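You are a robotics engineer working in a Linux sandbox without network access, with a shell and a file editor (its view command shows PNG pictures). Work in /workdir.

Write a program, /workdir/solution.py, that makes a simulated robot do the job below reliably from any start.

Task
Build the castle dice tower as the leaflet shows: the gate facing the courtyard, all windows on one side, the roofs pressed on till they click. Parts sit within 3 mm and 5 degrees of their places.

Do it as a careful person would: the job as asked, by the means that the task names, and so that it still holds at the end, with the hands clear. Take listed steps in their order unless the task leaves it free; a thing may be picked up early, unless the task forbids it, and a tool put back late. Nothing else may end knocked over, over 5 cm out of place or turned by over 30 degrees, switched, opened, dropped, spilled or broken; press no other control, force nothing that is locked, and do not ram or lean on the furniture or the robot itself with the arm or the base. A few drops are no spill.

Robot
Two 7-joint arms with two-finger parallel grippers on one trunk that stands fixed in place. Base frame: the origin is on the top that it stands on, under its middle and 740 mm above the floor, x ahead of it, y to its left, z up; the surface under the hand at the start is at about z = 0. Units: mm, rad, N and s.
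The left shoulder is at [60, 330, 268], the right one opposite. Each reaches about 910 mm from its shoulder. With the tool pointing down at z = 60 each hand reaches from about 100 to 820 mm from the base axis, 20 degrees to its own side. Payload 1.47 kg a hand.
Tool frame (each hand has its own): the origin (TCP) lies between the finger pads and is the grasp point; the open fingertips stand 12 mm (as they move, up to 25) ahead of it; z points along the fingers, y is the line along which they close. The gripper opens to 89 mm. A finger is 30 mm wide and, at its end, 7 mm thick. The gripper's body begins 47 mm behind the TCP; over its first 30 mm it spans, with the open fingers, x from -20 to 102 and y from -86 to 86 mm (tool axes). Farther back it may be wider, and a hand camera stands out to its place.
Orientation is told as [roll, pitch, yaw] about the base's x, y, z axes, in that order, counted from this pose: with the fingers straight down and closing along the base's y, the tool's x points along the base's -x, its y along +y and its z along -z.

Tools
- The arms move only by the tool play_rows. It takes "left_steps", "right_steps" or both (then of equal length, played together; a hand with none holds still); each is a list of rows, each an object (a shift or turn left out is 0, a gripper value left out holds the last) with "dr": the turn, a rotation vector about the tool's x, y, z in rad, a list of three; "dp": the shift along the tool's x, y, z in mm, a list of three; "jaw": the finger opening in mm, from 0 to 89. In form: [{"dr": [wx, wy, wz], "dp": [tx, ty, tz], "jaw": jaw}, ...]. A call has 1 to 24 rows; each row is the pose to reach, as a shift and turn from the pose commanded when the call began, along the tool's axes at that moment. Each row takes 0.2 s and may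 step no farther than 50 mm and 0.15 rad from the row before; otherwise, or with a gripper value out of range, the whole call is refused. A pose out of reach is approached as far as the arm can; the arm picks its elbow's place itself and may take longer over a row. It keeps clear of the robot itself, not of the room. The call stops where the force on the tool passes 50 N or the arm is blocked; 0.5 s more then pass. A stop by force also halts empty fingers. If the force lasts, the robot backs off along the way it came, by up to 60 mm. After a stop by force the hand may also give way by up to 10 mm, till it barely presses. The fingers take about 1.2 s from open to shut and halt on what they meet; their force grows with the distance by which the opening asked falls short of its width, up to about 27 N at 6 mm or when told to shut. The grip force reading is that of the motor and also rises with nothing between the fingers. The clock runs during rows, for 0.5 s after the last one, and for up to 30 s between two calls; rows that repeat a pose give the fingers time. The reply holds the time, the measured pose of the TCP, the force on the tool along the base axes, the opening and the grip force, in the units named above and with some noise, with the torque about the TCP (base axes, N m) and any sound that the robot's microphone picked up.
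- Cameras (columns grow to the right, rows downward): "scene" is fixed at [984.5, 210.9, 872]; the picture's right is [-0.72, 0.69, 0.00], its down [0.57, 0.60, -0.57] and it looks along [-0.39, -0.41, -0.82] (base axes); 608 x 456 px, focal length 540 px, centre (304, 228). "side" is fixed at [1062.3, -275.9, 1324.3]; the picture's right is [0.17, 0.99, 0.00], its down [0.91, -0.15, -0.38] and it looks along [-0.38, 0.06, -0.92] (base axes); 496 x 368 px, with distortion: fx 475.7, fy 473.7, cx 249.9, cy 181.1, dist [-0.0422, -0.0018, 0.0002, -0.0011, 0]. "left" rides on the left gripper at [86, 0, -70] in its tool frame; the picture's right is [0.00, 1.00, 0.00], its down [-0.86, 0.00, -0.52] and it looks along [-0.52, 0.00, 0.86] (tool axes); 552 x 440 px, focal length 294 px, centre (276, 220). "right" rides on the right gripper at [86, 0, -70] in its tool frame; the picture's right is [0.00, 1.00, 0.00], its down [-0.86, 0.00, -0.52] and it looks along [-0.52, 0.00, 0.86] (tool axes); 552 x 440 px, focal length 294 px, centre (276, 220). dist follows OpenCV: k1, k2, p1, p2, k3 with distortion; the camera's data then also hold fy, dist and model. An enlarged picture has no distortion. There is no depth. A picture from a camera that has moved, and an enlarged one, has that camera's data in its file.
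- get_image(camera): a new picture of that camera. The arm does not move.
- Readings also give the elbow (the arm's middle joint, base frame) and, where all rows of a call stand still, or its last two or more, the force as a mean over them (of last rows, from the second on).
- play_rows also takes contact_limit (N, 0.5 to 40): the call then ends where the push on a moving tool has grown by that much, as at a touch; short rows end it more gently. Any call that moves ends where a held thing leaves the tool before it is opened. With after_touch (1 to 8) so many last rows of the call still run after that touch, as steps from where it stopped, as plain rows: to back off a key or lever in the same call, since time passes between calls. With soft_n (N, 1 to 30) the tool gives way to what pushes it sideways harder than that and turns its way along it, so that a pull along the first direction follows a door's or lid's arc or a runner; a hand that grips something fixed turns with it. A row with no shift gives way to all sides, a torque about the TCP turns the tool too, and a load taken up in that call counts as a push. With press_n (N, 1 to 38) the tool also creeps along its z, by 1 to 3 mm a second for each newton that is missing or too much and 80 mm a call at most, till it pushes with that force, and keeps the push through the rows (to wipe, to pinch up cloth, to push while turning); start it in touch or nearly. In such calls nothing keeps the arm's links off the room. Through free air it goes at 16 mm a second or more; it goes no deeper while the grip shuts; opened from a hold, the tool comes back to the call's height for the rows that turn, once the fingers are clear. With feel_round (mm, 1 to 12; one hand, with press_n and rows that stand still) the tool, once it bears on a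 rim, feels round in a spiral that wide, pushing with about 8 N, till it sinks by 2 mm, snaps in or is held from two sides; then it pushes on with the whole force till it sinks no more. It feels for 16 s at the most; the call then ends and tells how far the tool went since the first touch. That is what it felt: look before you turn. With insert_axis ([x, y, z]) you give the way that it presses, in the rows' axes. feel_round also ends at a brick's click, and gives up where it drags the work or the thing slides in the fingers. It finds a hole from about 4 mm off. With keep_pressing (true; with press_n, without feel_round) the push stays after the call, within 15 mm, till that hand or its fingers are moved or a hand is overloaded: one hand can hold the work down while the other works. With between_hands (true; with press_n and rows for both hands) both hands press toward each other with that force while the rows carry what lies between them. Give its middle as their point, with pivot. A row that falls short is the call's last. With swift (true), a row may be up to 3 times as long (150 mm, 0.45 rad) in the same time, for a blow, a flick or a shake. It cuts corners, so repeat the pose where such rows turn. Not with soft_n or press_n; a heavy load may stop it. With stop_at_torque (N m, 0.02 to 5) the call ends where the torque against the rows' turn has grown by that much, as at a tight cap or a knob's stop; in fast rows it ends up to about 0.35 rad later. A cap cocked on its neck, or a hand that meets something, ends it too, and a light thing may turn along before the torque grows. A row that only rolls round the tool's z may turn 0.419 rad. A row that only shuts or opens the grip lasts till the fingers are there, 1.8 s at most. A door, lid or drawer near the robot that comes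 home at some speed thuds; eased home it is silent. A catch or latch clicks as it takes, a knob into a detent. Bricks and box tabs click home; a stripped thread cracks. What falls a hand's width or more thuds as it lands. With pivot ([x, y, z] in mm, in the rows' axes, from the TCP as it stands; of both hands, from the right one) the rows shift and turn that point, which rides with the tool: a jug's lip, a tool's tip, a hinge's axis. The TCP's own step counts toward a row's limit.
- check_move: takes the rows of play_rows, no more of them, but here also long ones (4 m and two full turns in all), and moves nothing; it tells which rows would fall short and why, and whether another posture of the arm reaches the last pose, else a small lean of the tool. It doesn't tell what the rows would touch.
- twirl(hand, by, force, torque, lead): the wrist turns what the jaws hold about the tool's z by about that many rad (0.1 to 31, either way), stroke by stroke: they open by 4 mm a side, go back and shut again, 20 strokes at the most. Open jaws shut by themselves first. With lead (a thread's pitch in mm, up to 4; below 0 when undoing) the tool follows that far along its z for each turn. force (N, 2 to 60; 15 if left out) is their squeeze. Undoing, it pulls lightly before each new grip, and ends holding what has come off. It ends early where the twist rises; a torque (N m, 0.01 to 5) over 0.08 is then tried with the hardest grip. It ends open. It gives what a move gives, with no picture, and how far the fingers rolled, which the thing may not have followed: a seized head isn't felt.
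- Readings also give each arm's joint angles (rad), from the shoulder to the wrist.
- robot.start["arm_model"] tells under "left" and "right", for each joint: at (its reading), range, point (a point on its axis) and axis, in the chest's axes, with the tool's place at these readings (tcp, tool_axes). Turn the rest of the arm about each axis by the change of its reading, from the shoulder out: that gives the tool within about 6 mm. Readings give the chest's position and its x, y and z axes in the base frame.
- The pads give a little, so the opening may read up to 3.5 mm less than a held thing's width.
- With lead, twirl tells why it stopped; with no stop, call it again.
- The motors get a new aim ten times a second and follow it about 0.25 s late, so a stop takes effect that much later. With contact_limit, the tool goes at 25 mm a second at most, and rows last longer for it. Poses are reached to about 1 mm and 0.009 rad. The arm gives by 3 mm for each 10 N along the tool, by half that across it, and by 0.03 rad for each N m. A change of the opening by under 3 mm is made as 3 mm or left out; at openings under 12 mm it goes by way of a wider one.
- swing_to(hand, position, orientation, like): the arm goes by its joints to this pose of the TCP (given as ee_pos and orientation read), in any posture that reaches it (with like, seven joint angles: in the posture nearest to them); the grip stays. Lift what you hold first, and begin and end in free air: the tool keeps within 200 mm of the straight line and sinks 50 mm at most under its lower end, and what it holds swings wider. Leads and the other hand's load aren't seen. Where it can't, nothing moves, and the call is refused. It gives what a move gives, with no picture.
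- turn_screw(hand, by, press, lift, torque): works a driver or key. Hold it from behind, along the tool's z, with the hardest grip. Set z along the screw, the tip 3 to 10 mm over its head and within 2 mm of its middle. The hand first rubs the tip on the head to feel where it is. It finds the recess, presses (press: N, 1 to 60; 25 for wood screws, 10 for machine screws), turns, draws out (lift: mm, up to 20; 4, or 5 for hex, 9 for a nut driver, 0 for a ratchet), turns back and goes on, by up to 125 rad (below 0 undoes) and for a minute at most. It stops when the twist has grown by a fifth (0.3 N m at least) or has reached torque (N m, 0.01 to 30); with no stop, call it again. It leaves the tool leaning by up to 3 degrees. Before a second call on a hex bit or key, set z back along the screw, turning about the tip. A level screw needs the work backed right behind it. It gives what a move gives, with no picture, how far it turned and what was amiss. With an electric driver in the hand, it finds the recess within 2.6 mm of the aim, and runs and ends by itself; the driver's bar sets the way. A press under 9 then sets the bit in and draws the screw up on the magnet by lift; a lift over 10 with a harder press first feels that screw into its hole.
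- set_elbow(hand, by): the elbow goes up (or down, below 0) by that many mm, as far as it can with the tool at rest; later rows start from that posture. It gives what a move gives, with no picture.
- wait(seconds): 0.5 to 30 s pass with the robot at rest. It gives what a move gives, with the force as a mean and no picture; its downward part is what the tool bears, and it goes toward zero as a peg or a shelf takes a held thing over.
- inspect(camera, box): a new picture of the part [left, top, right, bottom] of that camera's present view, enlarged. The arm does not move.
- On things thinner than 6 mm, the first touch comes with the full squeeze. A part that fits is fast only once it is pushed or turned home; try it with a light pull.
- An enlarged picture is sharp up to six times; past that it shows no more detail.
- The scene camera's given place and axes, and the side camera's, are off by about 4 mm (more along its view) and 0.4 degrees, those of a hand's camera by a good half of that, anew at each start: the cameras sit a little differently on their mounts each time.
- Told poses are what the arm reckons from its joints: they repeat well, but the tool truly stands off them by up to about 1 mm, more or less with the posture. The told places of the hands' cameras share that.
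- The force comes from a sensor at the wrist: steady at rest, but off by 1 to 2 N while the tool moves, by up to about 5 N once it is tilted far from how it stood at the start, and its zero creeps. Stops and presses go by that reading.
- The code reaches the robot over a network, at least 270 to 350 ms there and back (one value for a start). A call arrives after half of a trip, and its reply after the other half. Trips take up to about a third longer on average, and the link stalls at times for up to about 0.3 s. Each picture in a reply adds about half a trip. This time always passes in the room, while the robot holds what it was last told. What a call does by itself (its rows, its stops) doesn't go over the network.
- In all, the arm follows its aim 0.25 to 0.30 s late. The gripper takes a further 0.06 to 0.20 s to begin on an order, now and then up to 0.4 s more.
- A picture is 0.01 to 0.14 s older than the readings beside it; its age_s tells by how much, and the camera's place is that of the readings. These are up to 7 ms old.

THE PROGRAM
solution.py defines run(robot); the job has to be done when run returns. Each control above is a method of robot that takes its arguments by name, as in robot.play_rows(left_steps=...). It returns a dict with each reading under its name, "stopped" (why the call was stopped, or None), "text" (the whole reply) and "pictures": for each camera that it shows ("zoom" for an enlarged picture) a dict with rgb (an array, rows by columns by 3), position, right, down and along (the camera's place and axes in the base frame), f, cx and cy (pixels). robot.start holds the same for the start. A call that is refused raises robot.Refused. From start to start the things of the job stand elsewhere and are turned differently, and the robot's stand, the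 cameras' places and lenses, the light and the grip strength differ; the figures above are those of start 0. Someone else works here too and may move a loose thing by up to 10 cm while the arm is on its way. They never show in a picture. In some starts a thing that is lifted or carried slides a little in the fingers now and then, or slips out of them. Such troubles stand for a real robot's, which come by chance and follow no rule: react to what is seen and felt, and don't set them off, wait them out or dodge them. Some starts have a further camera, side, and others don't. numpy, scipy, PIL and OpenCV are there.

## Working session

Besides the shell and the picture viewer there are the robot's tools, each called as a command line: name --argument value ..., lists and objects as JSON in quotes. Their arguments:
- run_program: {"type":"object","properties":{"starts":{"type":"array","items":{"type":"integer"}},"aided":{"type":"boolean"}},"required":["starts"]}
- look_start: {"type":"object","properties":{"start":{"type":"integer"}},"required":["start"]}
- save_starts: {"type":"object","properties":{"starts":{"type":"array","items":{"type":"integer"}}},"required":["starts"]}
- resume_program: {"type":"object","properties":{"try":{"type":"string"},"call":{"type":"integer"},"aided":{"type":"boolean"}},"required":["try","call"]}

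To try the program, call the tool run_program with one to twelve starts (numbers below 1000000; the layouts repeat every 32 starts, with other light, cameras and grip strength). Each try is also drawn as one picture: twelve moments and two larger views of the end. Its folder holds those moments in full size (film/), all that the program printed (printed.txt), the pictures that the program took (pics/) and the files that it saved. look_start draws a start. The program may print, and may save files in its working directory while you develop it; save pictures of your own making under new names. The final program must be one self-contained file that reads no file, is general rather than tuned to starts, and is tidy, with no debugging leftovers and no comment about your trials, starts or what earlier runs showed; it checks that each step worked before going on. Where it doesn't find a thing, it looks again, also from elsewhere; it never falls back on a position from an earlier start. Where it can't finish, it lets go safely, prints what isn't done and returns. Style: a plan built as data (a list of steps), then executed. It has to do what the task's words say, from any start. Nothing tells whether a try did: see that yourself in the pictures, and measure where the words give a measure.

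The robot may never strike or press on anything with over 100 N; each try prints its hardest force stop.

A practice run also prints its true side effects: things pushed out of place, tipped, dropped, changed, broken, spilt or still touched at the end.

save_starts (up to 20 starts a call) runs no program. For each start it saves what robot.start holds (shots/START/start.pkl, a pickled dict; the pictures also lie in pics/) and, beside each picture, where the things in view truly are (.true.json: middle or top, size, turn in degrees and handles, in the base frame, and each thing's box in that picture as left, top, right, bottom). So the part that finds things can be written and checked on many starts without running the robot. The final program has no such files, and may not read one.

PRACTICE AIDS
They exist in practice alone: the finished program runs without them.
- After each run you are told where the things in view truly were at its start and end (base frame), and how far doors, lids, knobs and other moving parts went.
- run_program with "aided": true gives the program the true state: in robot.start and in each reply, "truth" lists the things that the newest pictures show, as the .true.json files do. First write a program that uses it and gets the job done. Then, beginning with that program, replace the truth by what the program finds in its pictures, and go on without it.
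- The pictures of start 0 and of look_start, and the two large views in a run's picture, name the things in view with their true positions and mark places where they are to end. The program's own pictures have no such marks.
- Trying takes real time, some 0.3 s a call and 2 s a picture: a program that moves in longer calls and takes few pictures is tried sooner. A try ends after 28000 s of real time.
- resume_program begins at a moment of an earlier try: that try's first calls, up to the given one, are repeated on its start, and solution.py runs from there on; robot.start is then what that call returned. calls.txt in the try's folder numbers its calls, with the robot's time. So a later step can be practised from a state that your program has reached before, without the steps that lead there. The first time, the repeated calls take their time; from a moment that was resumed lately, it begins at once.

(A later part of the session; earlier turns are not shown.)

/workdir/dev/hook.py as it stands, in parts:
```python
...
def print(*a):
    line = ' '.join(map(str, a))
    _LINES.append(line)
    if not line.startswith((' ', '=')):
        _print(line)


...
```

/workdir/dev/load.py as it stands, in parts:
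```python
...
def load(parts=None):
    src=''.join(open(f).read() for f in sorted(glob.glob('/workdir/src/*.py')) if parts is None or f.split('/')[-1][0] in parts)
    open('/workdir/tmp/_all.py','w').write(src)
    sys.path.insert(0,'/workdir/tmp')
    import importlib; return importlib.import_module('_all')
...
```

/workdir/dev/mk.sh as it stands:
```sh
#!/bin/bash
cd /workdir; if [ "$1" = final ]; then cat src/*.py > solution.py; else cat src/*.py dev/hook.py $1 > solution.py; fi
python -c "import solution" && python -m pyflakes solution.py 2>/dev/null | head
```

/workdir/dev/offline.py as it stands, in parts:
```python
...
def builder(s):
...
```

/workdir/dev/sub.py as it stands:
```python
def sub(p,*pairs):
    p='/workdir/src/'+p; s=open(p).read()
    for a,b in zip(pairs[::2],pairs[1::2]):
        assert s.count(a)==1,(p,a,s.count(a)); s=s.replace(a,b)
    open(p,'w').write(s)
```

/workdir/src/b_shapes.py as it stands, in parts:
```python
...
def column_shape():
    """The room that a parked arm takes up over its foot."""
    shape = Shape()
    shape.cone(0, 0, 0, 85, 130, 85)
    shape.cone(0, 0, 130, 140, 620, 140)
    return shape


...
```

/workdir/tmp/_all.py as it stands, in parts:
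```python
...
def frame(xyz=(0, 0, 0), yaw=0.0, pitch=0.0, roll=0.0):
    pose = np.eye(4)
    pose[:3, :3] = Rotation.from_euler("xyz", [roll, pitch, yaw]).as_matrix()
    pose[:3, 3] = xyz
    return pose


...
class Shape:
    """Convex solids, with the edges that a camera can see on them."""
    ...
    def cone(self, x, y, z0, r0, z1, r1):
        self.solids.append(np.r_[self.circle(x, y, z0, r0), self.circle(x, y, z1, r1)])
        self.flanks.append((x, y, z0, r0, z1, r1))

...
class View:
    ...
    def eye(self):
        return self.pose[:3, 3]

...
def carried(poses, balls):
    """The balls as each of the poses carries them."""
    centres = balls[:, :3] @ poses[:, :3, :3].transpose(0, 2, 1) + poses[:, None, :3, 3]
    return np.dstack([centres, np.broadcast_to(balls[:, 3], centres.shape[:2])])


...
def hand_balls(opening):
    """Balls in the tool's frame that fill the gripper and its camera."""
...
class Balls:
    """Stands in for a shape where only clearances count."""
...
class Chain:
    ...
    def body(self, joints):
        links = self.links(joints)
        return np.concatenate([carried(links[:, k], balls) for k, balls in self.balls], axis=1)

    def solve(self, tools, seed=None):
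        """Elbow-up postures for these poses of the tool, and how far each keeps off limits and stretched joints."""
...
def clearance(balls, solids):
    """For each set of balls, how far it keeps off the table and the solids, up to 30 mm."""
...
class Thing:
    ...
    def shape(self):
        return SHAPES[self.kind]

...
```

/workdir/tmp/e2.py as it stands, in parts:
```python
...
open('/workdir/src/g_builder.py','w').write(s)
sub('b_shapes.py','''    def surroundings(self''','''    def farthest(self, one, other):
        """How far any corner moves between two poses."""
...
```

```bash
cd /workdir && cat src/c_vision.py; cat dev/offline.py dev/hook.py dev/sub.py
```

```text
# ------------------------------------------------------------------ pictures

def ramp(value, zero, one):
    return np.clip((value - zero) / (one - zero), 0, 1)


def tints(rgb):
    """Warmth, greenness and brightness of each pixel, on a log scale."""
    r, g, b = np.log(cv2.GaussianBlur(rgb.astype(np.float32), (0, 0), 0.7) + 6).transpose(2, 0, 1)
    return np.dstack([(r - b) / 2, g - (r + b) / 2, g])


def mat_tint(rgb):
    """The tint of the green table mat, which serves as the white balance."""
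    pixels = tints(rgb)[::3, ::3].reshape(-1, 3)
    tint = np.array([0.0, 0.15, 4.7])
    for width in (0.09, 0.06, 0.05, 0.05):
        near = (np.abs(pixels - tint) < (3 * width, width, 0.8)).all(1)
        if near.sum() > 200:
            tint = np.median(pixels[near], axis=0)
    return tint


def camera_pose(picture):
    return axes_pose(picture["position"], [picture[k] for k in ("right", "down", "along")])


def unhidden(points, eye, others):
    """Which of the points the eye sees past the other things, given as pairs of shape and pose."""
    seen = np.ones(len(points), bool)
    for shape, pose in others:
        rays, middle = points - eye, apply(pose, shape.middle) - eye
        near = seen & (norm(np.cross(rays, middle), axis=1) < shape.radius * norm(rays, axis=1))
        if near.any():
            seen[near] = ~shape.hides(apply(inv(pose), points[near]), apply(inv(pose), eye))
    return seen


class View:
    """A picture with its camera."""

    def __init__(self, picture, pose=None, mat=None):
        self.pose = camera_pose(picture) if pose is None else pose
        self.f = picture["f"]
        self.centre = np.array([picture["cx"], picture["cy"]]) - 0.5
        self.rgb = np.ascontiguousarray(picture["rgb"])
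        self.size = np.array(self.rgb.shape[1::-1])
        self.mat = mat_tint(self.rgb) if mat is None else mat
        self.colour, self.edge_map = lru_cache(None)(self._colour), lru_cache(None)(self._edge_map)

    @property
    def eye(self):
        return self.pose[:3, 3]

    def depth(self, points):
        return (np.asarray(points) - self.eye) @ self.pose[:3, 2]

    def project(self, points):
        local = (np.asarray(points) - self.eye) @ self.pose[:3, :3]
        return local[..., :2] / np.maximum(local[..., 2:], 1) * self.f + self.centre

    def on_level(self, pixels, z):
        """Where the pixels' rays meet the level z."""
        flat = (np.asarray(pixels, float) - self.centre) / self.f
        rays = np.concatenate([flat, np.ones(flat.shape[:-1] + (1,))], -1) @ self.pose[:3, :3].T
        return self.eye + rays * ((z - self.eye[2]) / np.minimum(rays[..., 2], -1e-3))[..., None]

    def scale(self, point):
        """Pixels per mm at the point."""
        return self.f / max(self.depth(point), 20.0)

    def inside(self, pixels, border=0):
        return ((pixels >= border) & (pixels < self.size - 1 - border)).all(-1)

    def box_round(self, points):
        """The part of the picture that holds the points, a sixth of the whole at least."""
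        pixels = np.clip(self.project(points), 0, self.size)
        low, high = pixels.min(0), pixels.max(0)
        half = self.size / 2 * np.clip(((high - low) / self.size).max(), 1 / 6, 1)
        middle = np.clip((low + high) / 2, half, self.size - half)
        return [int(v) for v in np.round(np.r_[middle - half, middle + half])]

    @cached_property
    def tone(self):
        return cv2.GaussianBlur(np.sqrt(self.rgb.astype(np.float32) + 8), (0, 0), 0.8)

    @cached_property
    def tint(self):
        return tints(self.rgb) - (self.mat - (0, 0.15, 0)).astype(np.float32)

    def _colour(self, name):
        """How well each pixel goes with the named colour, from 0 to 1."""
        warm, green, bright = self.tint.transpose(2, 0, 1)
        strength, hue = np.hypot(warm, green), np.arctan2(green, warm) / DEG

        def hued(middle, half, least):
            off = np.abs((hue - middle + 180) % 360 - 180)
            return ramp(off, half + 6, half - 6) * ramp(strength, 0.75 * least, 1.25 * least)

        neutral = ramp(np.abs(green), 0.11, 0.06) * ramp(np.abs(warm), 0.24, 0.16)
        return {
            "blue": lambda: hued(-172, 26, 0.25),
            "purple": lambda: hued(-100, 32, 0.3),
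            "red": lambda: hued(-41, 18, 0.25),
            "yellow": lambda: hued(37, 16, 0.33),
            "orange": lambda: hued(14, 24, 0.65),
            "tan": lambda: hued(20, 20, 0.11) * ramp(strength, 0.6, 0.45),
            "felt": lambda: hued(97, 26, 0.33),
            "mat": lambda: ramp(np.abs(green - 0.16), 0.1, 0.06) * ramp(np.abs(warm), 0.24, 0.16),
            "white": lambda: neutral * ramp(bright, -0.1, 0.2),
            "paper": lambda: neutral * ramp(bright, -0.35, -0.05),
            "dark": lambda: ramp(bright, -0.15, -0.45),
            "stone": lambda: ramp(np.abs(green + 0.07), 0.17, 0.12) * ramp(np.abs(warm - 0.17), 0.38, 0.28),
        }[name]().astype(np.float32)

    def _edge_map(self, width):
        """For each pixel and eight directions across: how clearly an edge runs within that many pixels."""
        tone = cv2.GaussianBlur(self.tone, (0, 0), 0.25 * width) * np.float32(np.hypot(1, 0.2 * width) / 8)
        dx, dy = cv2.Sobel(tone, -1, 1, 0), cv2.Sobel(tone, -1, 0, 1)
        slopes = np.dstack([norm(dx * np.cos(a) + dy * np.sin(a), axis=2) for a in np.arange(8) * np.pi / 8])
        slopes = np.maximum(slopes - np.roll(slopes, 4, axis=2), 0)
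        return cv2.dilate((slopes / (slopes + 0.25)).astype(np.float32), np.ones((width, width)))

    def lookup(self, table, pixels, *layer):
        """The table's values at the pixels; 0 outside the picture."""
        column, row = np.moveaxis(np.clip(pixels + 0.5, 0, self.size - 1).astype(int), -1, 0)
        return table[(row, column, *layer)] * self.inside(pixels)

    def tinge(self, name, points):
        """For each point: 1 where it has the named colour, -1 where not, 0 outside the picture."""
        pixels = self.project(points)
        return 2 * self.lookup(self.colour(name), pixels) - self.inside(pixels)

    def edge_points(self, shape, pose, others=(), spacing=5.0):
        """The thing's edge points that show here, with their pixels and normals in the picture."""
        spacing /= self.scale(apply(pose, shape.middle))
        points, directions = shape.samples(apply(inv(pose), self.eye), spacing)
        points, directions = apply(pose, points), directions @ pose[:3, :3].T
        pixels = self.project(points)
        keep = self.inside(pixels, 4)
        keep[keep] = unhidden(points[keep], self.eye, others)
        along = self.project(points + 0.1 * directions) - pixels
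        keep &= norm(along, axis=1) > 0.02 * self.scale(apply(pose, shape.middle))
        normals = along[keep, ::-1] * (1, -1) / norm(along[keep], axis=1, keepdims=True)
        return points[keep], pixels[keep], normals

    def steepness(self, pixels, normals, reach):
        """Offsets along the normals, half a pixel apart, and the picture's slope at each."""
        offsets = np.arange(-reach - 1, reach + 1.1, 0.5)
        tones = 0
        for aside in (-2.0, 0.0, 2.0):
            spots = (pixels + aside * normals[:, ::-1] * (1, -1))[:, None] + offsets[:, None] * normals[:, None]
            tones = tones + cv2.remap(self.tone, spots.astype(np.float32), None, cv2.INTER_CUBIC,
                                      borderMode=cv2.BORDER_REPLICATE) / 3
        return offsets[1:-1], norm(tones[:, 2:] - tones[:, :-2], axis=2)

    def nearest_edges(self, pixels, normals, reach):
        """How far along each normal an edge lies, and how clear it is."""
        offsets, slope = self.steepness(pixels, normals, reach)
        peaks = (slope[:, 1:-1] >= slope[:, 2:]) & (slope[:, 1:-1] > slope[:, :-2])
        appeal = peaks * np.sqrt(slope[:, 1:-1]) * np.exp(-0.5 * (offsets[1:-1] / (0.6 * reach)) ** 2)
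        best, rows = appeal.argmax(1) + 1, np.arange(len(pixels))
        a, b, c = (slope[rows, best + k] for k in (-1, 0, 1))
        fine = np.clip(0.25 * (a - c) / np.minimum(a - 2 * b + c, -1e-6), -0.5, 0.5)
        return offsets[best] + fine, ramp(b, 0.1, 0.45) * peaks.any(1)

    def sensitivity(self, points, normals, about):
        """Pixels along the normals for each mm and rad of a motion in the frame `about`."""
        local = (points - self.eye) @ self.pose[:3, :3]
        pull = np.c_[normals, -(normals * local[:, :2]).sum(1) / local[:, 2]] * self.f / local[:, 2:]
        pull = pull @ self.pose[:3, :3].T @ about[:3, :3]
        return np.c_[pull, np.cross(apply(inv(about), points), pull)]


@dataclass
class Fit:
    pose: np.ndarray
    quality: float  # the share of the model's edges that the picture bears out


def fair_shares(normals):
    """Weights that give the edges of each direction about the same say."""
    weights = 1 / np.maximum(((normals @ normals.T) ** 8).mean(1), 0.1)
    return weights / weights.sum()


def level_frame(shape, pose):
    """A frame with z up at the thing's middle."""
    return frame(apply(pose, shape.middle), heading(pose))


def best_start(view, shape, pose, ranges, others=(), about=None):
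    """Tries a grid of motions (half ranges for the six axes) and gives the pose that best meets edges."""
    about = level_frame(shape, pose) if about is None else about
    points, pixels, normals = view.edge_points(shape, pose, others, spacing=8.0)
    if len(points) < 8:
        return pose
    gain = view.sensitivity(points, normals, about)
    ranges = np.array(ranges, float)
    travel = ranges * np.sqrt((gain ** 2).mean(0))
    step = max(1.5, (np.prod(2 * travel[ranges > 0] + 1) / 9000) ** (1 / np.count_nonzero(ranges)))
    grid = np.array(list(product(*[np.linspace(-r, r, 2 * int(np.ceil(t / step)) + 1)
                                   for r, t in zip(ranges, travel)])))
    moves = grid @ gain.T
    reach = int(np.abs(moves).max()) + 2
    offsets, slope = view.steepness(pixels, normals, reach)
    slope = cv2.dilate(slope / (slope + 0.4), np.ones((1, 2 * int(step) - 1)))
    columns = np.round((moves - offsets[0]) * 2).astype(int)
    scores = slope[np.arange(len(points)), columns] @ fair_shares(normals)
    scores -= 0.02 * norm(grid / np.maximum(ranges, 1e-9), axis=1)
    return about @ from_vector(grid[scores.argmax()]) @ inv(about) @ pose


def fit(view, shape, pose, freedom, others=(), about=None, start=None, reaches=(5, 3, 2, 2)):
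    """Moves the model onto the picture's edges; `freedom` is how far it may stray on each of six axes."""
    about = level_frame(shape, pose) if about is None else about
    stiffness = np.diag(1 / np.square(freedom))
    motion = np.zeros(6) if start is None else to_vector(inv(about) @ start @ inv(pose) @ about)
    quality = 0.0
    for reach in reaches:
        now = about @ from_vector(motion)
        points, pixels, normals = view.edge_points(shape, now @ inv(about) @ pose, others)
        if len(points) < 10:
            return Fit(pose, 0.0)
        offsets, clear = view.nearest_edges(pixels, normals, reach)
        gain, step = view.sensitivity(points, normals, now), np.zeros(6)
        for width in np.geomspace(reach, 0.25 * reach, 5):
            weights = clear / (1 + ((offsets - gain @ step) / width) ** 2)
            step = np.linalg.solve((gain.T * weights) @ gain + stiffness,
                                   gain.T @ (weights * offsets) - stiffness @ motion)
        motion = to_vector(from_vector(motion) @ from_vector(step))
        quality = float(fair_shares(normals) @ (clear * ramp(np.abs(offsets - gain @ step), 1.3, 0.6)))
    return Fit(about @ from_vector(motion) @ inv(about) @ pose, quality)


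def colour_share(view, shape, pose):
    """How much of the thing's picture has its colour."""
    mask = np.zeros(view.size[::-1], np.uint8)
    for solid in shape.painted:
        corners = np.clip(view.project(apply(pose, solid)), -1e4, 1e4)
        cv2.fillConvexPoly(mask, cv2.convexHull(np.round(8 * corners).astype(np.int32)), 1, shift=3)
    return float(view.colour(shape.colour)[mask > 0].sum() / max(mask.sum(), 1))


def weighed(view, shape, result):
    """The fit, marked down where the thing lacks its colour or is cut off by the picture's border."""
    shown = view.inside(view.project(apply(result.pose, shape.corners)), -0.05 * view.size).mean()
    support = ramp(colour_share(view, shape, result.pose), 0, 0.35) * ramp(shown, 0, 0.8)
    return Fit(result.pose, result.quality * np.sqrt(support))


def lock_on(view, shape, pose, play, others):
    """Fits a thing that lies within `play` mm of the pose."""
    turn = min(0.3, 1.5 * play / shape.radius) * (bool(shape.turns) or lean(pose) > 0.1)
    if shape.holder and lean(pose) < 0.2:
        others = [*others, (shape.holder, pose)]
    for part in (1.0, 0.4, 0.15)[:2 + bool(shape.sway)]:
        pose = best_start(view, shape, pose, np.array([play, play, 0, shape.sway, shape.sway, turn]) * part, others)
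    freedom = (5, 5, 0.3 if shape.sway else 1, 0.004 + shape.sway, 0.004 + shape.sway, 0.1)
    return weighed(view, shape, fit(view, shape, pose, freedom, others, reaches=(3, 2, 2)))


def lock_on_askew(view, shape, pose, others):
    """Fits a thing that lies about there, but propped up on something."""
    about, ground, results = level_frame(shape, pose), apply(pose, shape.corners)[:, 2].min(), []
    tilts = [(0, 0)] + [tilt for size in (0.22, 0.5) for tilt in Shape.circle(0, 0, 0, size, 8)[:, :2]]
    for pitch, roll in tilts:
        start = shape.stood(about @ frame(pitch=pitch, roll=roll) @ inv(about) @ pose, ground)
        middle = apply(start, shape.middle)
        start = shifted(start, view.on_level(view.project(about[:3, 3]), middle[2]) - middle)
        start = best_start(view, shape, start, (5, 5, 0, 0, 0, 0.15), others)
        results.append(fit(view, shape, start, (5, 5, 5, 0.2, 0.2, 0.2), others, reaches=(9, 6, 4, 3, 2)))
    best = max(results, key=lambda result: result.quality)
    return weighed(view, shape, fit(view, shape, best.pose, (5, 5, 5, 0.2, 0.2, 0.2), others))


def search(view, shape, rest, ground, others, count):
    """Finds things of this shape that lie as `rest` does, at any place and heading; best first.

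    `ground` gives the level that things stand on at a point.
    """
    rest = shape.stood(shifted(rest, -apply(rest, shape.middle)), 0)
    height = apply(rest, shape.middle)[2]
    step = np.clip(shape.radius / 14, 2, 8)
    turns = shape.turns if abs(rest[2, 2]) > 0.99 else 1
    spread = norm(apply(rest, shape.corners)[:, :2], axis=1).max()
    yaws = np.linspace(0, 2 * np.pi / max(turns, 1), int(np.pi * spread / step / turns) + 1 if turns else 1, False)
    poses = [frame(yaw=yaw) @ rest for yaw in yaws]
    scale = view.scale(view.on_level(view.size / 2, height))
    density = cv2.blur(view.colour(shape.colour), (int(1.2 * shape.radius * scale) + 1,) * 2)
    edges = view.edge_map(int(step * scale) | 1)
    corners = view.on_level(list(product(*zip((0, 0), view.size))), height)[:, :2]
< truncated lines 294-307 >
...tions = (rows @ pose[:3, :3].T for rows in shape.sketch(apply(inv(pose), view.eye)))
            points += pose[:3, 3]
            along = view.project(points + 0.1 * directions) - view.project(points)
            bins = np.round(np.arctan2(along[:, 0], -along[:, 1]) * 8 / np.pi).astype(int) % 8
            scores = view.lookup(edges, view.project(points + offsets[keep, None]), bins).mean(1) * presence[keep]
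            hits.append((scores.max(), shifted(pose, offsets[keep][scores.argmax()])))
    picked = []
    for score, pose in sorted(hits, key=lambda hit: -hit[0]):
        if len(picked) == count or score < 0.25:
            break
        if all(apart(pose, other) > 3 * step or angle_between(pose, other) > 7 * step / spread for other in picked):
            picked.append(pose)
    found = []
    for pose in picked:
        middle = apply(pose, shape.middle)
        pose = shifted(pose, view.on_level(view.project(middle), ground(middle) + height) - middle)
        found.append(lock_on(view, shape, pose, 1.5 * step, others))
    return sorted(found, key=lambda result: -result.quality)


def storey_turn(view, shape, pose, others, expected):
    """Tells a storey's four sides apart by its ramp and window; in doubt, it keeps to the pose expected."""
    top, scores = shape.corners[:, 2].max(), []
    mouth = np.array(list(product(np.linspace(-22, 22, 12), np.linspace(-22, 22, 12), (top,))))
    poses = [pose @ frame(yaw=k * np.pi / 2) for k in range(4)]

    def agreement(colour, points, there):
        return np.mean(view.tinge(colour, points) * np.where(there, 1, -1) * unhidden(points, view.eye, others))

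    for turned in poses:
        eye = apply(inv(turned), view.eye)
        (x0, z0), (x1, z1) = shape.ramp
        normal, rays = np.array([z0 - z1, 0, x1 - x0]), mouth - eye
        steps = (((x0, 0, z0) - eye) @ normal) / (rays @ normal)
        x, y, _ = (eye + rays * steps[:, None]).T
        score = agreement("felt", apply(turned, mouth), (steps > 1) & (x > x0) & (x < x1) & (np.abs(y) < 25))
        for side in poses:
            if apply(inv(side), view.eye)[1] < -50:
                score += 0.3 * agreement("yellow", apply(side, shape.window), side is turned)
        scores.append(score + 0.1 * (expected is not None and angle_between(turned, expected) < 0.3))
    return poses[np.argmax(scores)]


def facing(point):
    """Rows [x, y, heading] of the places from which the leaflet would face the point."""
    yaw, away, aside = np.array(list(product(np.arange(0, 360, 5) * DEG, range(90, 400, 14), range(-196, 200, 14)))).T
    places = np.c_[point[0] - away * np.cos(yaw) + aside * np.sin(yaw),
                   point[1] - away * np.sin(yaw) - aside * np.cos(yaw), yaw]
    return places[norm(places[:, :2], axis=1) < norm(point[:2]) + 50]


def find_tent(views, shape, places):
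    """Finds the leaflet near one of the places, by the colours at its marks."""
    def score(places):
        x, y, yaw = places.T[..., None]
        cos, sin, total = np.cos(yaw), np.sin(yaw), 0
        for view, (colour, weight, points) in product(views, shape.marks):
            u, v, z = points.T
            placed = np.stack([x + cos * u - sin * v, y + sin * u + cos * v, z + 0 * x], -1)
            front = cos * (view.eye[0] - x) + sin * (view.eye[1] - y) > -0.25 * view.eye[2]
            total = total + weight * (view.tinge(colour, placed) * front).mean(1)
        return total

    for step in (14.0, 7.0, 3.0):
        best = places[np.argsort(-score(places))[:20]]
        places = best[:, None] + np.array(list(product((-2, -1, 0, 1, 2), repeat=3))) * (step, step, step / 200)
        places = places.reshape(-1, 3)
    scores = score(places)
    x, y, yaw = places[scores.argmax()]
    return Fit(frame((x, y, 0), yaw), scores.max())


def calibrate(picture, opening, mount):
    """The true pose of a hand's camera in the tool's frame, from the finger pads that it sees."""
    view, pads = View(picture, mount), pads_shape(opening)
    start = best_start(view, pads, np.eye(4), (6, 6, 10, 0, 0, 0.015), about=mount)
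    result = fit(view, pads, np.eye(4), (2, 2, 2.5, 0.004, 0.004, 0.004), about=mount, start=start)
    return Fit(inv(result.pose) @ mount, result.quality)
"""a Builder set up from the truth of a saved start, for planning without the robot"""
import sys; sys.path.insert(0,'/workdir/dev')
from load import *; from views import *
M=load(); globals().update({k:v for k,v in vars(M).items() if not k.startswith('__')})
np.set_printoptions(precision=2,suppress=True,linewidth=200)
LEAF=pickle.load(open('/workdir/tmp/leaf.pkl','rb'))
class R: pass
def builder(s):
    r=R(); r.start=start(s)
    b=Builder(r,[Thing(kind,home) for home,kinds in KIT.items() for kind in kinds])
    for t in truth(s):
        k=kind_of(t); p=true_pose(M,t)
        if t['tilt']>20: p=SHAPES[k].stood(p,4)
        th=[x for x in b.all(k) if not x.known]
        if th: b.relocate(th[0],p)
    def mean(*kinds): return np.mean([t.pose[:3,3] for t in b.known() if t.kind in kinds],0)
    lr=b.all('long rampart')[0].pose; h=heading(lr)
    sr=b.all('short rampart')[0].pose[:3,3]; d=(sr-mean('long rampart'))[:2]; 
    if d@[np.cos(h),np.sin(h)]<0: h+=np.pi
    b.relocate(b.all('white tray')[0],frame(sr*(1,1,0),h)@frame((-75,95,0),np.pi/2))
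    b.relocate(b.all('orange tray')[0],frame(mean('gatehouse','crown','beige storey','purple storey')*(1,1,0),h+np.pi/2))
    b.leaflet=(LEAFLETS[0],LEAF[s][0]) if s!=25 else (LEAFLETS[1],frame((334,-117,0),44*DEG))
    return b
def desc(ways,final):
    if not ways: return 'NONE'
    return ('' if final else 'RELAY ')+'+'.join(f"{w.arm.side[0]} c{w.cost:.1f} t{lean(w.source@w.grip.hold@DOWN)/DEG:.0f}>{lean(w.end@w.grip.hold@DOWN)/DEG:.0f}" for w in ways)
def simulate(b,mess=None,quiet=True):
    out=[]
    for step in PLAN:
        if step.action!='fetch': continue
        while b.left_of(step):
            loose=[t for t in b.all(step.kind) if t.seat is None and t.known]
            if not loose: out.append(step.kind+' unseen'); break
            t=max(loose,key=lambda t:round(lean(t.pose)))
            tag=mess(b,t) if mess else ''
            seats=[seat@turn for seat in b.left_of(step) for turn in equal_turns(t.shape)]
            ds=[]; t0=time.time(); L='L'*int(lean(t.pose)>1); show=bool(tag)
            for k in range(4):
                ways,final=b.choose(t,[b.courtyard.pose@x for x in seats]); ds.append(desc(ways,final))
                show|=not final or ways[0].cost>1.5
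                if not ways or final: break
                t.pose=ways[-1].end
            if show: out.append(f"{t.kind[:5]}{L}{tag or ''} {' / '.join(ds)} ({time.time()-t0:.0f}s)")
            t.seat=seats[ways[-1].goal if ways and final else 0]; t.pose=b.courtyard.pose@t.seat
    return out
if __name__=='__main__':
    for s in map(int,sys.argv[1:]): print(s,' | '.join(simulate(builder(s))),flush=True)


# ---- development log
import pickle as _pickle, time as _time, sys as _sys, traceback as _tb
np.set_printoptions(precision=2, suppress=True, linewidth=250)
_LOG, _STATE, _LINES, _print = [], {}, [], print


def print(*a):
    line = ' '.join(map(str, a))
    _LINES.append(line)
    if not line.startswith((' ', '=')):
        _print(line)


class _Proxy:
    def __init__(self, robot):
        self._r, self.start, self.Refused, self.n = robot, robot.start, robot.Refused, _STATE.get('n', 0)

    def __getattr__(self, name):
        def call(**kw):
            self.n += 1
            try:
                r = getattr(self._r, name)(**kw)
            except self.Refused as e:
                self.n -= 1
                print(f'    #{self.n} REFUSED {name} {e}')
                raise
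            side = kw.get('hand') or ('left' if 'left_steps' in kw else 'right' if 'right_steps' in kw else None)
            if side:
                rows = kw.get(side + '_steps', [{}])
                opt = {k: np.round(v, 2).tolist() for k, v in kw.items() if k in ('contact_limit', 'press_n', 'insert_axis', 'soft_n')}
                heard = [l for l in r['text'].split('\n') if l.startswith('heard')]
                who = [f.f_code.co_name for f, _ in _tb.walk_stack(_sys._getframe(1))]
                who = [w for w in who if w not in ('play', 'glide', 'carry', 'w', 'swing', 'bear_down', 'call')][:2]
                print(f"    #{self.n} t{r['t']:.0f} {side[0]} {name[:5]} {'<'.join(who)} n{len(rows)} {opt or ''} p{np.array(r[side + '_ee_pos'])} "
                      f"F{np.array(r[side + '_wrist_force'])} o{r[side + '_opening']} {heard or ''} {(r['stopped'] or '')[:90]}")
            return r
        return call


def _wrap(owner, name, after=None, before=None):
    f = getattr(owner, name) if not isinstance(owner, dict) else owner[name]

    def w(*a, **k):
        b = before(*a, **k) if before else None
        t = _time.process_time()
        r = f(*a, **k)
        if after:
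            after(r, b, _time.process_time() - t, *a, **k)
        return r
    w.__name__ = name
    owner.__setitem__(name, w) if isinstance(owner, dict) else setattr(owner, name, w)


def _v(pose):
    return f"{pose[:3, 3]} h{heading(pose) / DEG:.1f} l{lean(pose) / DEG:.1f}"


def _d(a, b):
    v = to_vector(inv(a) @ b)
    return f"d{v[:3]} r{v[3:] / DEG}"


def _name(shape):
    return next((k for k, s in SHAPES.items() if s is shape), '?')


def _looked(view, b, dt, arm, points=None):
    table = _STATE['table']
    who = [f.f_code.co_name for f, _ in _tb.walk_stack(_sys._getframe(1)) if f.f_code.co_name not in ('w', 'close_up')][0]
    view.entry = dict(n=table.robot.n, who=who, side=arm.side, pose=view.pose, f=view.f, cx=view.centre[0] + .5, cy=view.centre[1] + .5,
                      png=cv2.imencode('.png', view.rgb)[1], mat=view.mat, tool=arm.tool, opening=arm.opening, fits=[],
                      things=[(t.kind, t.pose, t.seat, t is arm.load) for t in table.known()], leaflet=table.leaflet[1])
    _LOG.append(view.entry)
    print(f'    #{table.robot.n} look {len(_LOG) - 1} {who}')


def _fitted(r, b, dt, view, shape, pose, *a, **k):
    who = [f.f_code.co_name for f, _ in _tb.walk_stack(_sys._getframe(1)) if f.f_code.co_name not in ('w', 'close_up')][0]
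    if who == 'measure_load' and a[0][0] > 4:
        _STATE.setdefault('wide', []).append(r)
        if len(_STATE['wide']) < 9:
            return
        r = max(_STATE['wide'], key=lambda x: x.quality + (x is r) * -(0.1 + 0.008 * shape.farthest(pose, r.pose)))
        _STATE['wide'] = []
        print(f'      wide q{r.quality:.2f} {_d(pose, r.pose)}')
    elif who not in ('lock_on', 'search', 'calibrate', 'lock_on_askew') and hasattr(view, 'entry'):
        view.entry['fits'].append((who, _name(shape), pose, r.pose, r.quality))
        print(f'      {who} {_name(shape)} q{r.quality:.2f} {_d(pose, r.pose)}')


def _sighted(r, b, dt, table, thing, pose, view, others):
    view.entry['fits'].append(('note', thing.kind, pose, thing.pose, 1))
    print(f'      seen {thing.kind} {_v(thing.pose)}')


def _chosen(r, b, dt, table, thing, goals):
    ways, final = r
    if not ways:
        print(f"== {thing.kind} NO WAY w0 from {_v(thing.pose)} ({dt:.0f}s)")
    for way in ways:
        print(f"== {thing.kind} {'RELAY' * (not final)}{'HAND' * (len(ways) > 1)} {way.arm.side} c{way.cost:.1f} tilt {lean(way.source @ way.grip.hold @ DOWN) / DEG:.0f}>"
              f"{lean(way.end @ way.grip.hold @ DOWN) / DEG:.0f} w{way.grip.width} from {_v(way.source)} to {_v(way.end)} ({dt:.0f}s)")


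def _played(r, b, dt, arm, rows, **options):
    if arm.load and 'mouth' in _STATE:
        print(f"         rel {_d(_STATE['mouth'], arm.load.pose)}")


def _enter(table, arm, mouth, fitting, attempt):
    _STATE['mouth'] = mouth


def _leave(r, b, dt, table, arm, mouth, fitting, attempt):
    del _STATE['mouth']
    print(f"   in {arm.load.kind} attempt {attempt} {r} {_d(mouth, arm.load.pose)}")


def _snapshot(table, step=None):
    holder = lambda shape: next((k for k, s in SHAPES.items() if s.holder is shape), None)
    lens = lambda v: dict(f=v.f, cx=v.centre[0] + .5, cy=v.centre[1] + .5, size=v.size, mat=v.mat)
    _SNAPS[table.robot.n] = dict(n=table.robot.n, things=[dict(vars(t)) for t in table.things], arm_model=table.robot.start['arm_model'],
                                 fixtures=[(holder(s), p) for s, p in table.fixtures[1:]], leaflet=(LEAFLETS.index(table.leaflet[0]), table.leaflet[1]),
                                 arms=[(a.mount, lens(a.lens)) for a in table.arms])
    print(f'   snapshot {table.robot.n}')


def _restore(table, snap):
    for t, d in zip(table.things, snap['things']):
        vars(t).update(d)
    table.fixtures[1:] = [(SHAPES[k].holder, p) for k, p in snap['fixtures']]
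    table.leaflet = LEAFLETS[snap['leaflet'][0]], snap['leaflet'][1]
    for a, (mount, lens) in zip(table.arms, snap['arms']):
        a.mount, a.lens.mat, a.settled = mount, lens['mat'], False


_SNAPS = {}
for _n in ('fetch', 'press'):
    _wrap(Builder, _n, None, _snapshot)
_wrap(Arm, 'holds_at', None, lambda arm, pose: print(f'      holds {_d(arm.load.pose, pose)} in tool {(inv(arm.tool) @ pose)[:3, 3]}'))
_wrap(Arm, 'look', _looked)
_wrap(Arm, 'play', _played)
_wrap(globals(), 'fit', _fitted)
_wrap(globals(), 'lock_on', _fitted)
_wrap(globals(), 'lock_on_askew', _fitted)
_wrap(Table, 'note_sighting', _sighted)
_wrap(Table, 'candidates', lambda r, b, dt, table, view, thing, others: print(
    f'      search {thing.kind} {dt:.0f}s', *[f'{x.quality:.2f}@{x.pose[0, 3]:.0f},{x.pose[1, 3]:.0f}' + 'L' * int(lean(x.pose) > .2) for x in r[:6]]))
_wrap(Table, '__init__', lambda r, b, dt, table, *a: _STATE.update(table=table))
_wrap(Table, 'survey', lambda r, b, dt, table: print('   leaflet', LEAFLETS.index(table.leaflet[0]), _v(table.leaflet[1])))
_wrap(Builder, 'choose', _chosen)
_wrap(Builder, 'dip_in', _leave, _enter)
_wrap(Builder, 'drop_in', _leave, _enter)
_run = run


def run(robot):
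    snap = globals().get('_RESUME')
    if snap:
        _STATE['n'] = snap['n']
    proxy = _Proxy(robot)
    if snap:
        pictures = {side: dict(lens, rgb=np.zeros((*lens['size'][::-1], 3), 'u1'), position=np.zeros(3), right=(1, 0, 0), down=(0, 1, 0), along=(0, 0, 1))
                    for side, (_, lens) in zip(('left', 'right'), snap['arms'])}
        proxy.start = dict(robot.start, arm_model=snap['arm_model'], pictures=pictures)
        if 'left_ee_pos' not in proxy.start:
            proxy.start = dict(proxy.wait(seconds=0.5), arm_model=snap['arm_model'], pictures=pictures)
        Table.survey = lambda table: _restore(table, snap)
    try:
        _run(proxy)
    finally:
        _pickle.dump(_SNAPS, open('snaps.pkl', 'wb'))
        _pickle.dump(_LOG, open('log.pkl', 'wb'))
        open('dev.txt', 'w').write('\n'.join(_LINES) + '\n')
def sub(p,*pairs):
    p='/workdir/src/'+p; s=open(p).read()
    for a,b in zip(pairs[::2],pairs[1::2]):
        assert s.count(a)==1,(p,a,s.count(a)); s=s.replace(a,b)
    open(p,'w').write(s)
```

```bash
cd /workdir && cat tmp/d2.py; cat tmp/x4.py; OMP_NUM_THREADS=1 python tmp/d2.py | head -80
```

```text
import sys; sys.path.insert(0,'dev')
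from offline import *
b=builder(0); out,J=pickle.load(open(sorted(glob.glob('runs/*/probe.pkl'))[-1],'rb')); arm=b.arms[1]
print(J)
rows={}
for yaw,az,z,tilt,d,pose,why,rad in out:
    j,lw=arm.chain.solve(pose[None])
    c=min(clearance(carried(pose[None],hand_balls(89)),arm.twin)[0],clearance(arm.chain.body(j),arm.twin)[0])
    rows.setdefault((az,z,tilt),[]).append(f"{yaw}:{d:4.0f}({c:4.0f}){why[-4:]}")
for k,v in rows.items(): print(k,' '.join(v))

def run(robot):
    import re
    readings = dict(robot.start)
    L, R = arms = [Arm(robot, s, readings) for s in ('left', 'right')]
    for a in arms:
        a.swing(a.chain.solve(a.rest[None])[0][0])
    out = []
    for yaw in (90, 150, 210, 270, 330):
        R.swing(R.chain.solve((frame((330, 150, 150), yaw * DEG) @ DOWN)[None])[0][0])
        for az, z, tilt in product((-75, -60, -40, -15), (30, 90), (0, 10, 20)):
            d = np.array([np.cos(az * DEG), np.sin(az * DEG), 0])
            rot = frame(yaw=az * DEG) @ frame(pitch=tilt * DEG) @ frame(yaw=(yaw - az) * DEG) @ DOWN
            far, near = shifted(rot, (60, 330, z) + 290 * d), shifted(rot, (60, 330, z) + 60 * d)
            vs = [to_vector(inv(R.tool) @ g) for g in (far, near)]
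            r = robot.check_move(right_steps=[{'dp': v[:3].tolist(), 'dr': v[3:].tolist()} for v in vs])
            m = re.search(r'row 2: (.*?); short by ([\d.]+) mm and ([\d.]+)', r['text'])
            if m and 'row 1' not in r['text']:
                out.append((yaw, az, z, tilt, 60 + float(m[2]), shifted(near, float(m[2]) * d), m[1], m[3]))
            else:
                _print(yaw, az, z, tilt, r['text'][:200])
    _pickle.dump((out, L.joints), open('probe.pkl', 'wb'))
[-0.57 -0.55  0.01  2.25  0.01  1.44 -0.57]
(-75, 30, 0) 90: 181( -23) arm 150: 181( -13) arm 210: 181( -13) arm 270: 181( -32) arm 330: 182( -15) arm
(-75, 30, 10) 90: 133( -30) arm 150: 133( -38) arm 210: 136( -38) arm 270: 154( -41)body 330: 135( -38) arm
(-75, 30, 20) 90:  89( -44) arm 150: 120( -34)body 210: 126( -30)body 270: 135( -43)body 330: 120( -34)body
(-75, 90, 0) 90: 182( -23) arm 150: 182( -18) arm 210: 184( -25) arm 270: 184( -66) arm 330: 184( -28) arm
(-75, 90, 10) 90: 145( -42) arm 150: 149( -30) arm 210: 153( -44) arm 270: 149( -80) arm 330: 146( -48) arm
(-75, 90, 20) 90: 116( -52) arm 150: 119( -47) arm 210: 123( -57) arm 270: 136( -81) arm 330: 119( -56) arm
(-60, 30, 0) 90: 178( -21) arm 150: 178( -21) arm 210: 179( -15) arm 270: 178( -32) arm 330: 179( -32) arm
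(-60, 30, 10) 90: 135( -32) arm 150: 136( -32) arm 210: 143( -32)body 270: 141( -40) arm 330: 136( -40) arm
(-60, 30, 20) 90:  97( -38) arm 150: 113( -38)body 210: 133( -24)body 270: 122( -44)body 330: 118( -44)body
(-60, 90, 0) 90: 179( -20) arm 150: 179( -20) arm 210: 192( -21) arm 270: 179( -55) arm 330: 181( -53) arm
(-60, 90, 10) 90: 148( -33) arm 150: 148( -33) arm 210: 164( -36) arm 270: 148( -69) arm 330: 149( -68) arm
(-60, 90, 20) 90: 126( -36) arm 150: 120( -43) arm 210: 135( -52) arm 270: 120( -78) arm 330: 120( -78) arm
(-40, 30, 0) 90: 169( -25) arm 150: 169( -25) arm 210: 169( -25) arm 270: 169( -25) arm 330: 175( -32) arm
(-40, 30, 10) 90: 130( -41) arm 150: 130( -34) arm 210: 146( -29)body 270: 130( -41) arm 330: 159( -41)body
(-40, 30, 20) 90: 123( -30)body 150:  97( -37) arm 210: 136( -21)body 270: 123( -30)body 330: 139( -41)body
(-40, 90, 0) 90: 169( -26) arm 150: 171( -34) arm 210: 175( -32) arm 270: 181( -23) arm 330: 171( -66) arm
(-40, 90, 10) 90: 143( -39) arm 150: 141( -46) arm 210: 146( -49) arm 270: 152( -35) arm 330: 152( -81) arm
(-40, 90, 20) 90: 117( -52) arm 150: 120( -49) arm 210: 125( -57)body 270: 123( -46) arm 330: 130( -91) arm
(-15, 30, 0) 90: 169( -25) arm 150: 141( -53) arm 210: 141( -53) arm 270: 169( -25) arm 330: 178( -32)body
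(-15, 30, 10) 90: 149( -26)body 150: 118( -41)body 210: 135( -35) arm 270: 149( -26)body 330: 162( -38)body
(-15, 30, 20) 90: 138( -19)body 150: 103( -37) arm 210: 130( -23)body 270: 139( -18)body 330: 142( -36)body
(-15, 90, 0) 90: 155( -43) arm 150: 141( -63) arm 210: 140( -54) arm 270: 153( -43) arm 330: 172( -66)body
(-15, 90, 10) 90: 139( -51)body 150: 106( -80) arm 210: 130( -47)body 270: 139( -51)body 330: 155( -80) arm
(-15, 90, 20) 90: 126( -57)body 150:  97( -70)body 210: 117( -48)body 270: 128( -56)body 330: 135( -82) arm
```

View /workdir/start0/pics/000_scene.png

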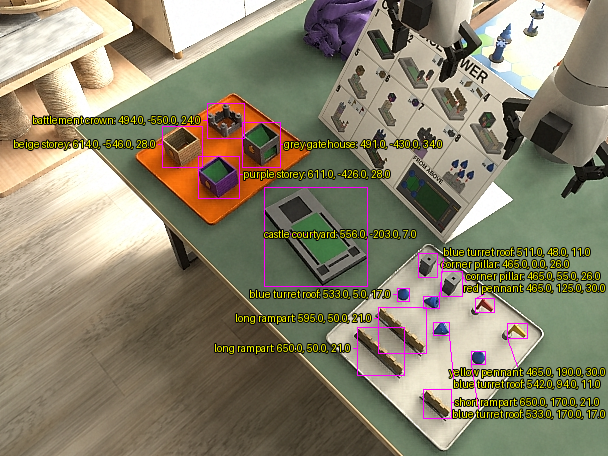

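```bash
cd /workdir && cat > tmp/d3.py <<'E'
import sys; sys.path.insert(0,'dev')
from offline import *
b=builder(0); out,J=pickle.load(open('runs/022_start0/probe.pkl','rb')); arm=b.arms[1]; L=b.arms[0]
print(L.chain.points)
poses=np.array([o[5] for o in out]); j,lw=arm.chain.solve(poses)
hb=carried(poses,hand_balls(89)); bb=arm.chain.body(j)
jj,_=L.chain.solve(L.rest[None]); print(L.chain.body(jj)[0])
def cl(sol): return np.minimum(clearance(hb,sol),clearance(bb,sol))
def col(r0,z,r1):
    s=Shape(); s.cone(0,0,0,r0,z,r0); s.cone(0,0,z,r1,620,r1); return (s,frame((60,330,0)))
for r0,z,r1 in product((70,80,90),(130,160,190,220),(110,120,125,130)):
    c=cl([col(r0,z,r1)])
    print(r0,z,r1,np.percentile(c,[0,10,50,90,100]))
balls=L.chain.body(jj)[0]
for k in (1,1.1,1.2,1.3):
    bl=balls.copy(); bl[:,3]*=k
    c=cl([(Balls(bl),np.eye(4))]); print(k,np.percentile(c,[0,10,50,90,100]))
E
OMP_NUM_THREADS=1 python tmp/d3.py
```

```text
[[  60.13  330.08  268.1 ]
 [  60.13  330.08  268.1 ]
 [  60.14  330.01  561.17]
 [ 112.66  330.11  561.14]
 [  35.2   330.09  903.61]
 [  35.2   330.09  903.61]
 [ -40.82  330.1  1000.57]]
[[ -4.08 289.59 393.44  75.  ]
 [-36.18 269.34 456.11  75.  ]
 [-68.28 249.1  518.79  75.  ]
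 [-30.33 273.15 545.96  62.  ]
 [-25.92 275.91 584.34  62.  ]
 [-21.51 278.66 622.72  62.  ]
 [-21.51 278.66 622.72  55.  ]
 [ 19.51 304.5  616.15  55.  ]
 [ 60.53 330.34 609.59  55.  ]
 [101.55 356.18 603.02  55.  ]
 [142.57 382.02 596.46  55.  ]
 [183.6  407.86 589.89  55.  ]
 [224.62 433.7  583.33  55.  ]
 [265.64 459.54 576.76  55.  ]
 [265.64 459.54 576.76  55.  ]
 [297.81 479.79 576.78  55.  ]
 [329.98 500.04 576.8   55.  ]
 [329.98 500.04 576.8   45.  ]
 [329.98 500.04 544.47  45.  ]
 [329.98 500.04 512.13  45.  ]
 [329.98 500.04 479.8   45.  ]]
70 130 110 [-60.87 -42.62 -18.83   4.67  16.32]
70 130 120 [-70.75 -48.96 -26.2   -3.5    6.45]
70 130 125 [-75.69 -53.9  -29.1   -7.94   1.51]
70 130 130 [-80.63 -58.84 -31.92 -12.88  -3.43]
70 160 110 [-60.87 -36.28  -8.46   6.35  16.32]
70 160 120 [-62.44 -43.84 -12.92  -0.5    7.44]
70 160 125 [-62.44 -48.3  -14.66  -3.77   2.5 ]
70 160 130 [-62.44 -48.76 -17.98  -8.27  -2.35]
70 190 110 [-32.44 -22.37  -4.12  10.87  17.4 ]
70 190 120 [-38.19 -29.66  -8.15   5.19  17.  ]
70 190 125 [-41.08 -32.01 -10.44   1.51  13.23]
70 190 130 [-44.2  -33.13 -15.12  -2.09   8.29]
70 220 110 [-24.45 -12.62  -0.06  14.15  28.05]
70 220 120 [-34.33 -16.19  -4.65   5.51  18.17]
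70 220 125 [-39.26 -16.76  -7.45   2.43  13.23]
70 220 130 [-44.2  -17.26  -9.59  -0.37   8.29]
80 130 110 [-60.87 -42.62 -19.17   4.67  16.32]
80 130 120 [-70.75 -48.96 -26.2   -3.59   6.45]
80 130 125 [-75.69 -53.9  -29.1   -7.94   1.51]
80 130 130 [-80.63 -58.84 -31.92 -12.88  -3.43]
80 160 110 [-60.87 -36.28 -12.39   6.35  16.32]
80 160 120 [-62.44 -43.84 -15.96  -2.     7.44]
80 160 125 [-62.44 -48.3  -18.86  -4.86   2.5 ]
80 160 130 [-62.44 -48.76 -19.91  -9.23  -2.35]
80 190 110 [-32.44 -23.46  -6.54   9.37  17.4 ]
80 190 120 [-38.19 -29.66 -13.61   3.16  17.  ]
80 190 125 [-41.08 -32.01 -15.16  -0.71  13.23]
80 190 130 [-44.2  -33.13 -18.    -4.27   8.29]
80 220 110 [-31.24 -21.54  -4.4   10.98  27.01]
80 220 120 [-34.33 -21.54  -6.79   5.2   18.17]
80 220 125 [-39.26 -22.46  -9.68   1.07  13.23]
80 220 130 [-44.2  -23.61 -11.31  -3.37   8.29]
90 130 110 [-60.87 -42.62 -22.78   1.42  16.32]
90 130 120 [-70.75 -48.96 -28.67  -5.09   6.45]
90 130 125 [-75.69 -53.9  -29.25  -9.41   1.51]
90 130 130 [-80.63 -58.84 -31.92 -13.41  -3.43]
90 160 110 [-60.87 -36.28 -16.9    4.89  16.32]
90 160 120 [-62.44 -43.84 -21.07  -3.53   7.44]
90 160 125 [-62.44 -48.3  -22.13  -6.69   2.5 ]
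90 160 130 [-62.44 -48.76 -24.67  -9.83  -2.35]
90 190 110 [-33.37 -29.63 -14.54   6.35  17.4 ]
90 190 120 [-38.19 -31.84 -16.26  -0.5   17.  ]
90 190 125 [-41.08 -32.4  -19.65  -4.59  13.23]
90 190 130 [-44.2  -33.5  -21.97  -5.67   8.29]
90 220 110 [-41.12 -29.96 -14.25   8.39  17.4 ]
90 220 120 [-41.12 -31.41 -14.25   4.34  17.13]
90 220 125 [-41.12 -31.41 -14.25   0.25  13.23]
90 220 130 [-44.2  -31.41 -15.02  -4.51   8.29]
1 [ 0.32  5.21 24.02 30.   30.  ]
1.1 [ 0.32  5.21 24.02 30.   30.  ]
1.2 [ 0.32  5.21 24.02 30.   30.  ]
1.3 [ 0.32  5.21 24.02 30.   30.  ]
```

```bash
cd /workdir && cat > tmp/e.py <<'E'
import sys; sys.path.insert(0,'dev')
from sub import sub
sub('b_shapes.py','''    shape.cone(0, 0, 0, 85, 130, 85)
    shape.cone(0, 0, 130, 140, 620, 140)
''','''    shape.cone(0, 0, 0, 80, 215, 80)
    shape.cone(0, 0, 215, 130, 620, 130)
''')
E
python tmp/e.py; dev/mk.sh; OMP_NUM_THREADS=1 python tmp/d2.py | head -80;  OMP_NUM_THREADS=1 python dev/offline.py 1 14 19 25 28
```

```text
[-0.57 -0.55  0.01  2.25  0.01  1.44 -0.57]
(-75, 30, 0) 90: 181(  -3) arm 150: 181(  -3) arm 210: 181(  -3) arm 270: 181( -10) arm 330: 182(  -2) arm
(-75, 30, 10) 90: 133( -10) arm 150: 133( -10) arm 210: 136( -17) arm 270: 154( -21)body 330: 135(  -8) arm
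(-75, 30, 20) 90:  89( -23) arm 150: 120(  -4)body 210: 126( -16)body 270: 135( -22)body 330: 120(  -4)body
(-75, 90, 0) 90: 182(  -2) arm 150: 182(  -2) arm 210: 184(  -0) arm 270: 184(  -7) arm 330: 184(  -4) arm
(-75, 90, 10) 90: 145(  -9) arm 150: 149( -13) arm 210: 153( -11) arm 270: 149( -26) arm 330: 146( -16) arm
(-75, 90, 20) 90: 116( -12) arm 150: 119( -14) arm 210: 123( -19) arm 270: 136( -22) arm 330: 119( -16) arm
(-60, 30, 0) 90: 178(  -6) arm 150: 178(  -6) arm 210: 179(  -5) arm 270: 178(  -6) arm 330: 179(  -5) arm
(-60, 30, 10) 90: 135(  -8) arm 150: 136(  -8) arm 210: 143( -12)body 270: 141( -15) arm 330: 136( -20) arm
(-60, 30, 20) 90:  97( -14) arm 150: 113(  -1)body 210: 133( -11)body 270: 122( -17)body 330: 118( -20)body
(-60, 90, 0) 90: 179(  -5) arm 150: 179(  -5) arm 210: 192(   8) arm 270: 179(  -7) arm 330: 181(  -7) arm
(-60, 90, 10) 90: 148(  -9) arm 150: 148( -10) arm 210: 164(  -1) arm 270: 148( -15) arm 330: 149( -15) arm
(-60, 90, 20) 90: 126( -13) arm 150: 120( -13) arm 210: 135( -12) arm 270: 120( -19) arm 330: 120( -19) arm
(-40, 30, 0) 90: 169( -15) arm 150: 169( -15) arm 210: 169( -15) arm 270: 169( -15) arm 330: 175( -20) arm
(-40, 30, 10) 90: 130( -12) arm 150: 130( -12) arm 210: 146(  -5)body 270: 130( -12) arm 330: 159( -20)body
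(-40, 30, 20) 90: 123(  -4)body 150:  97( -15) arm 210: 136(  -4)body 270: 123(  -4)body 330: 139( -22)body
(-40, 90, 0) 90: 169( -15) arm 150: 171( -13) arm 210: 175(  -9) arm 270: 181(  -3) arm 330: 171( -24) arm
(-40, 90, 10) 90: 143( -17) arm 150: 141( -13) arm 210: 146( -18) arm 270: 152( -10) arm 330: 152( -27) arm
(-40, 90, 20) 90: 117( -15) arm 150: 120( -12) arm 210: 125( -15)body 270: 123( -15) arm 330: 130( -31) arm
(-15, 30, 0) 90: 169( -15) arm 150: 141( -43) arm 210: 141( -43) arm 270: 169( -15) arm 330: 178( -14)body
(-15, 30, 10) 90: 149(  -4)body 150: 118( -25)body 210: 135(  -8) arm 270: 149(  -4)body 330: 162( -14)body
(-15, 30, 20) 90: 138(  -4)body 150: 103(  -9) arm 210: 130(   2)body 270: 139(  -3)body 330: 142( -16)body
(-15, 90, 0) 90: 155( -29) arm 150: 141( -43) arm 210: 140( -44) arm 270: 153( -31) arm 330: 172( -19)body
(-15, 90, 10) 90: 139( -18)body 150: 106( -42) arm 210: 130( -18)body 270: 139( -18)body 330: 155( -21) arm
(-15, 90, 20) 90: 126( -16)body 150:  97( -26)body 210: 117( -14)body 270: 128( -15)body 330: 135( -23) arm
1 roofL r c4.5 t35>82 (4s) | yello NONE (0s)
14 roofL r c3.5 t35>82 (7s) | roofL r c4.5 t27>90 (4s) | yello NONE (1s)
19 roofL r c4.3 t19>98 (2s) | roofL l c3.8 t35>82 (2s) | red p r c2.4 t8>8 (0s) | yello NONE (0s)
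25 roofL r c3.7 t35>82 (6s) | roofL l c3.6 t35>82 (5s) | yello NONE (0s)
28 roofL l c3.7 t35>82 (5s) | roofL l c3.9 t35>82 (1s) | red p r c2.4 t8>8 (0s) | yello NONE (0s)
```

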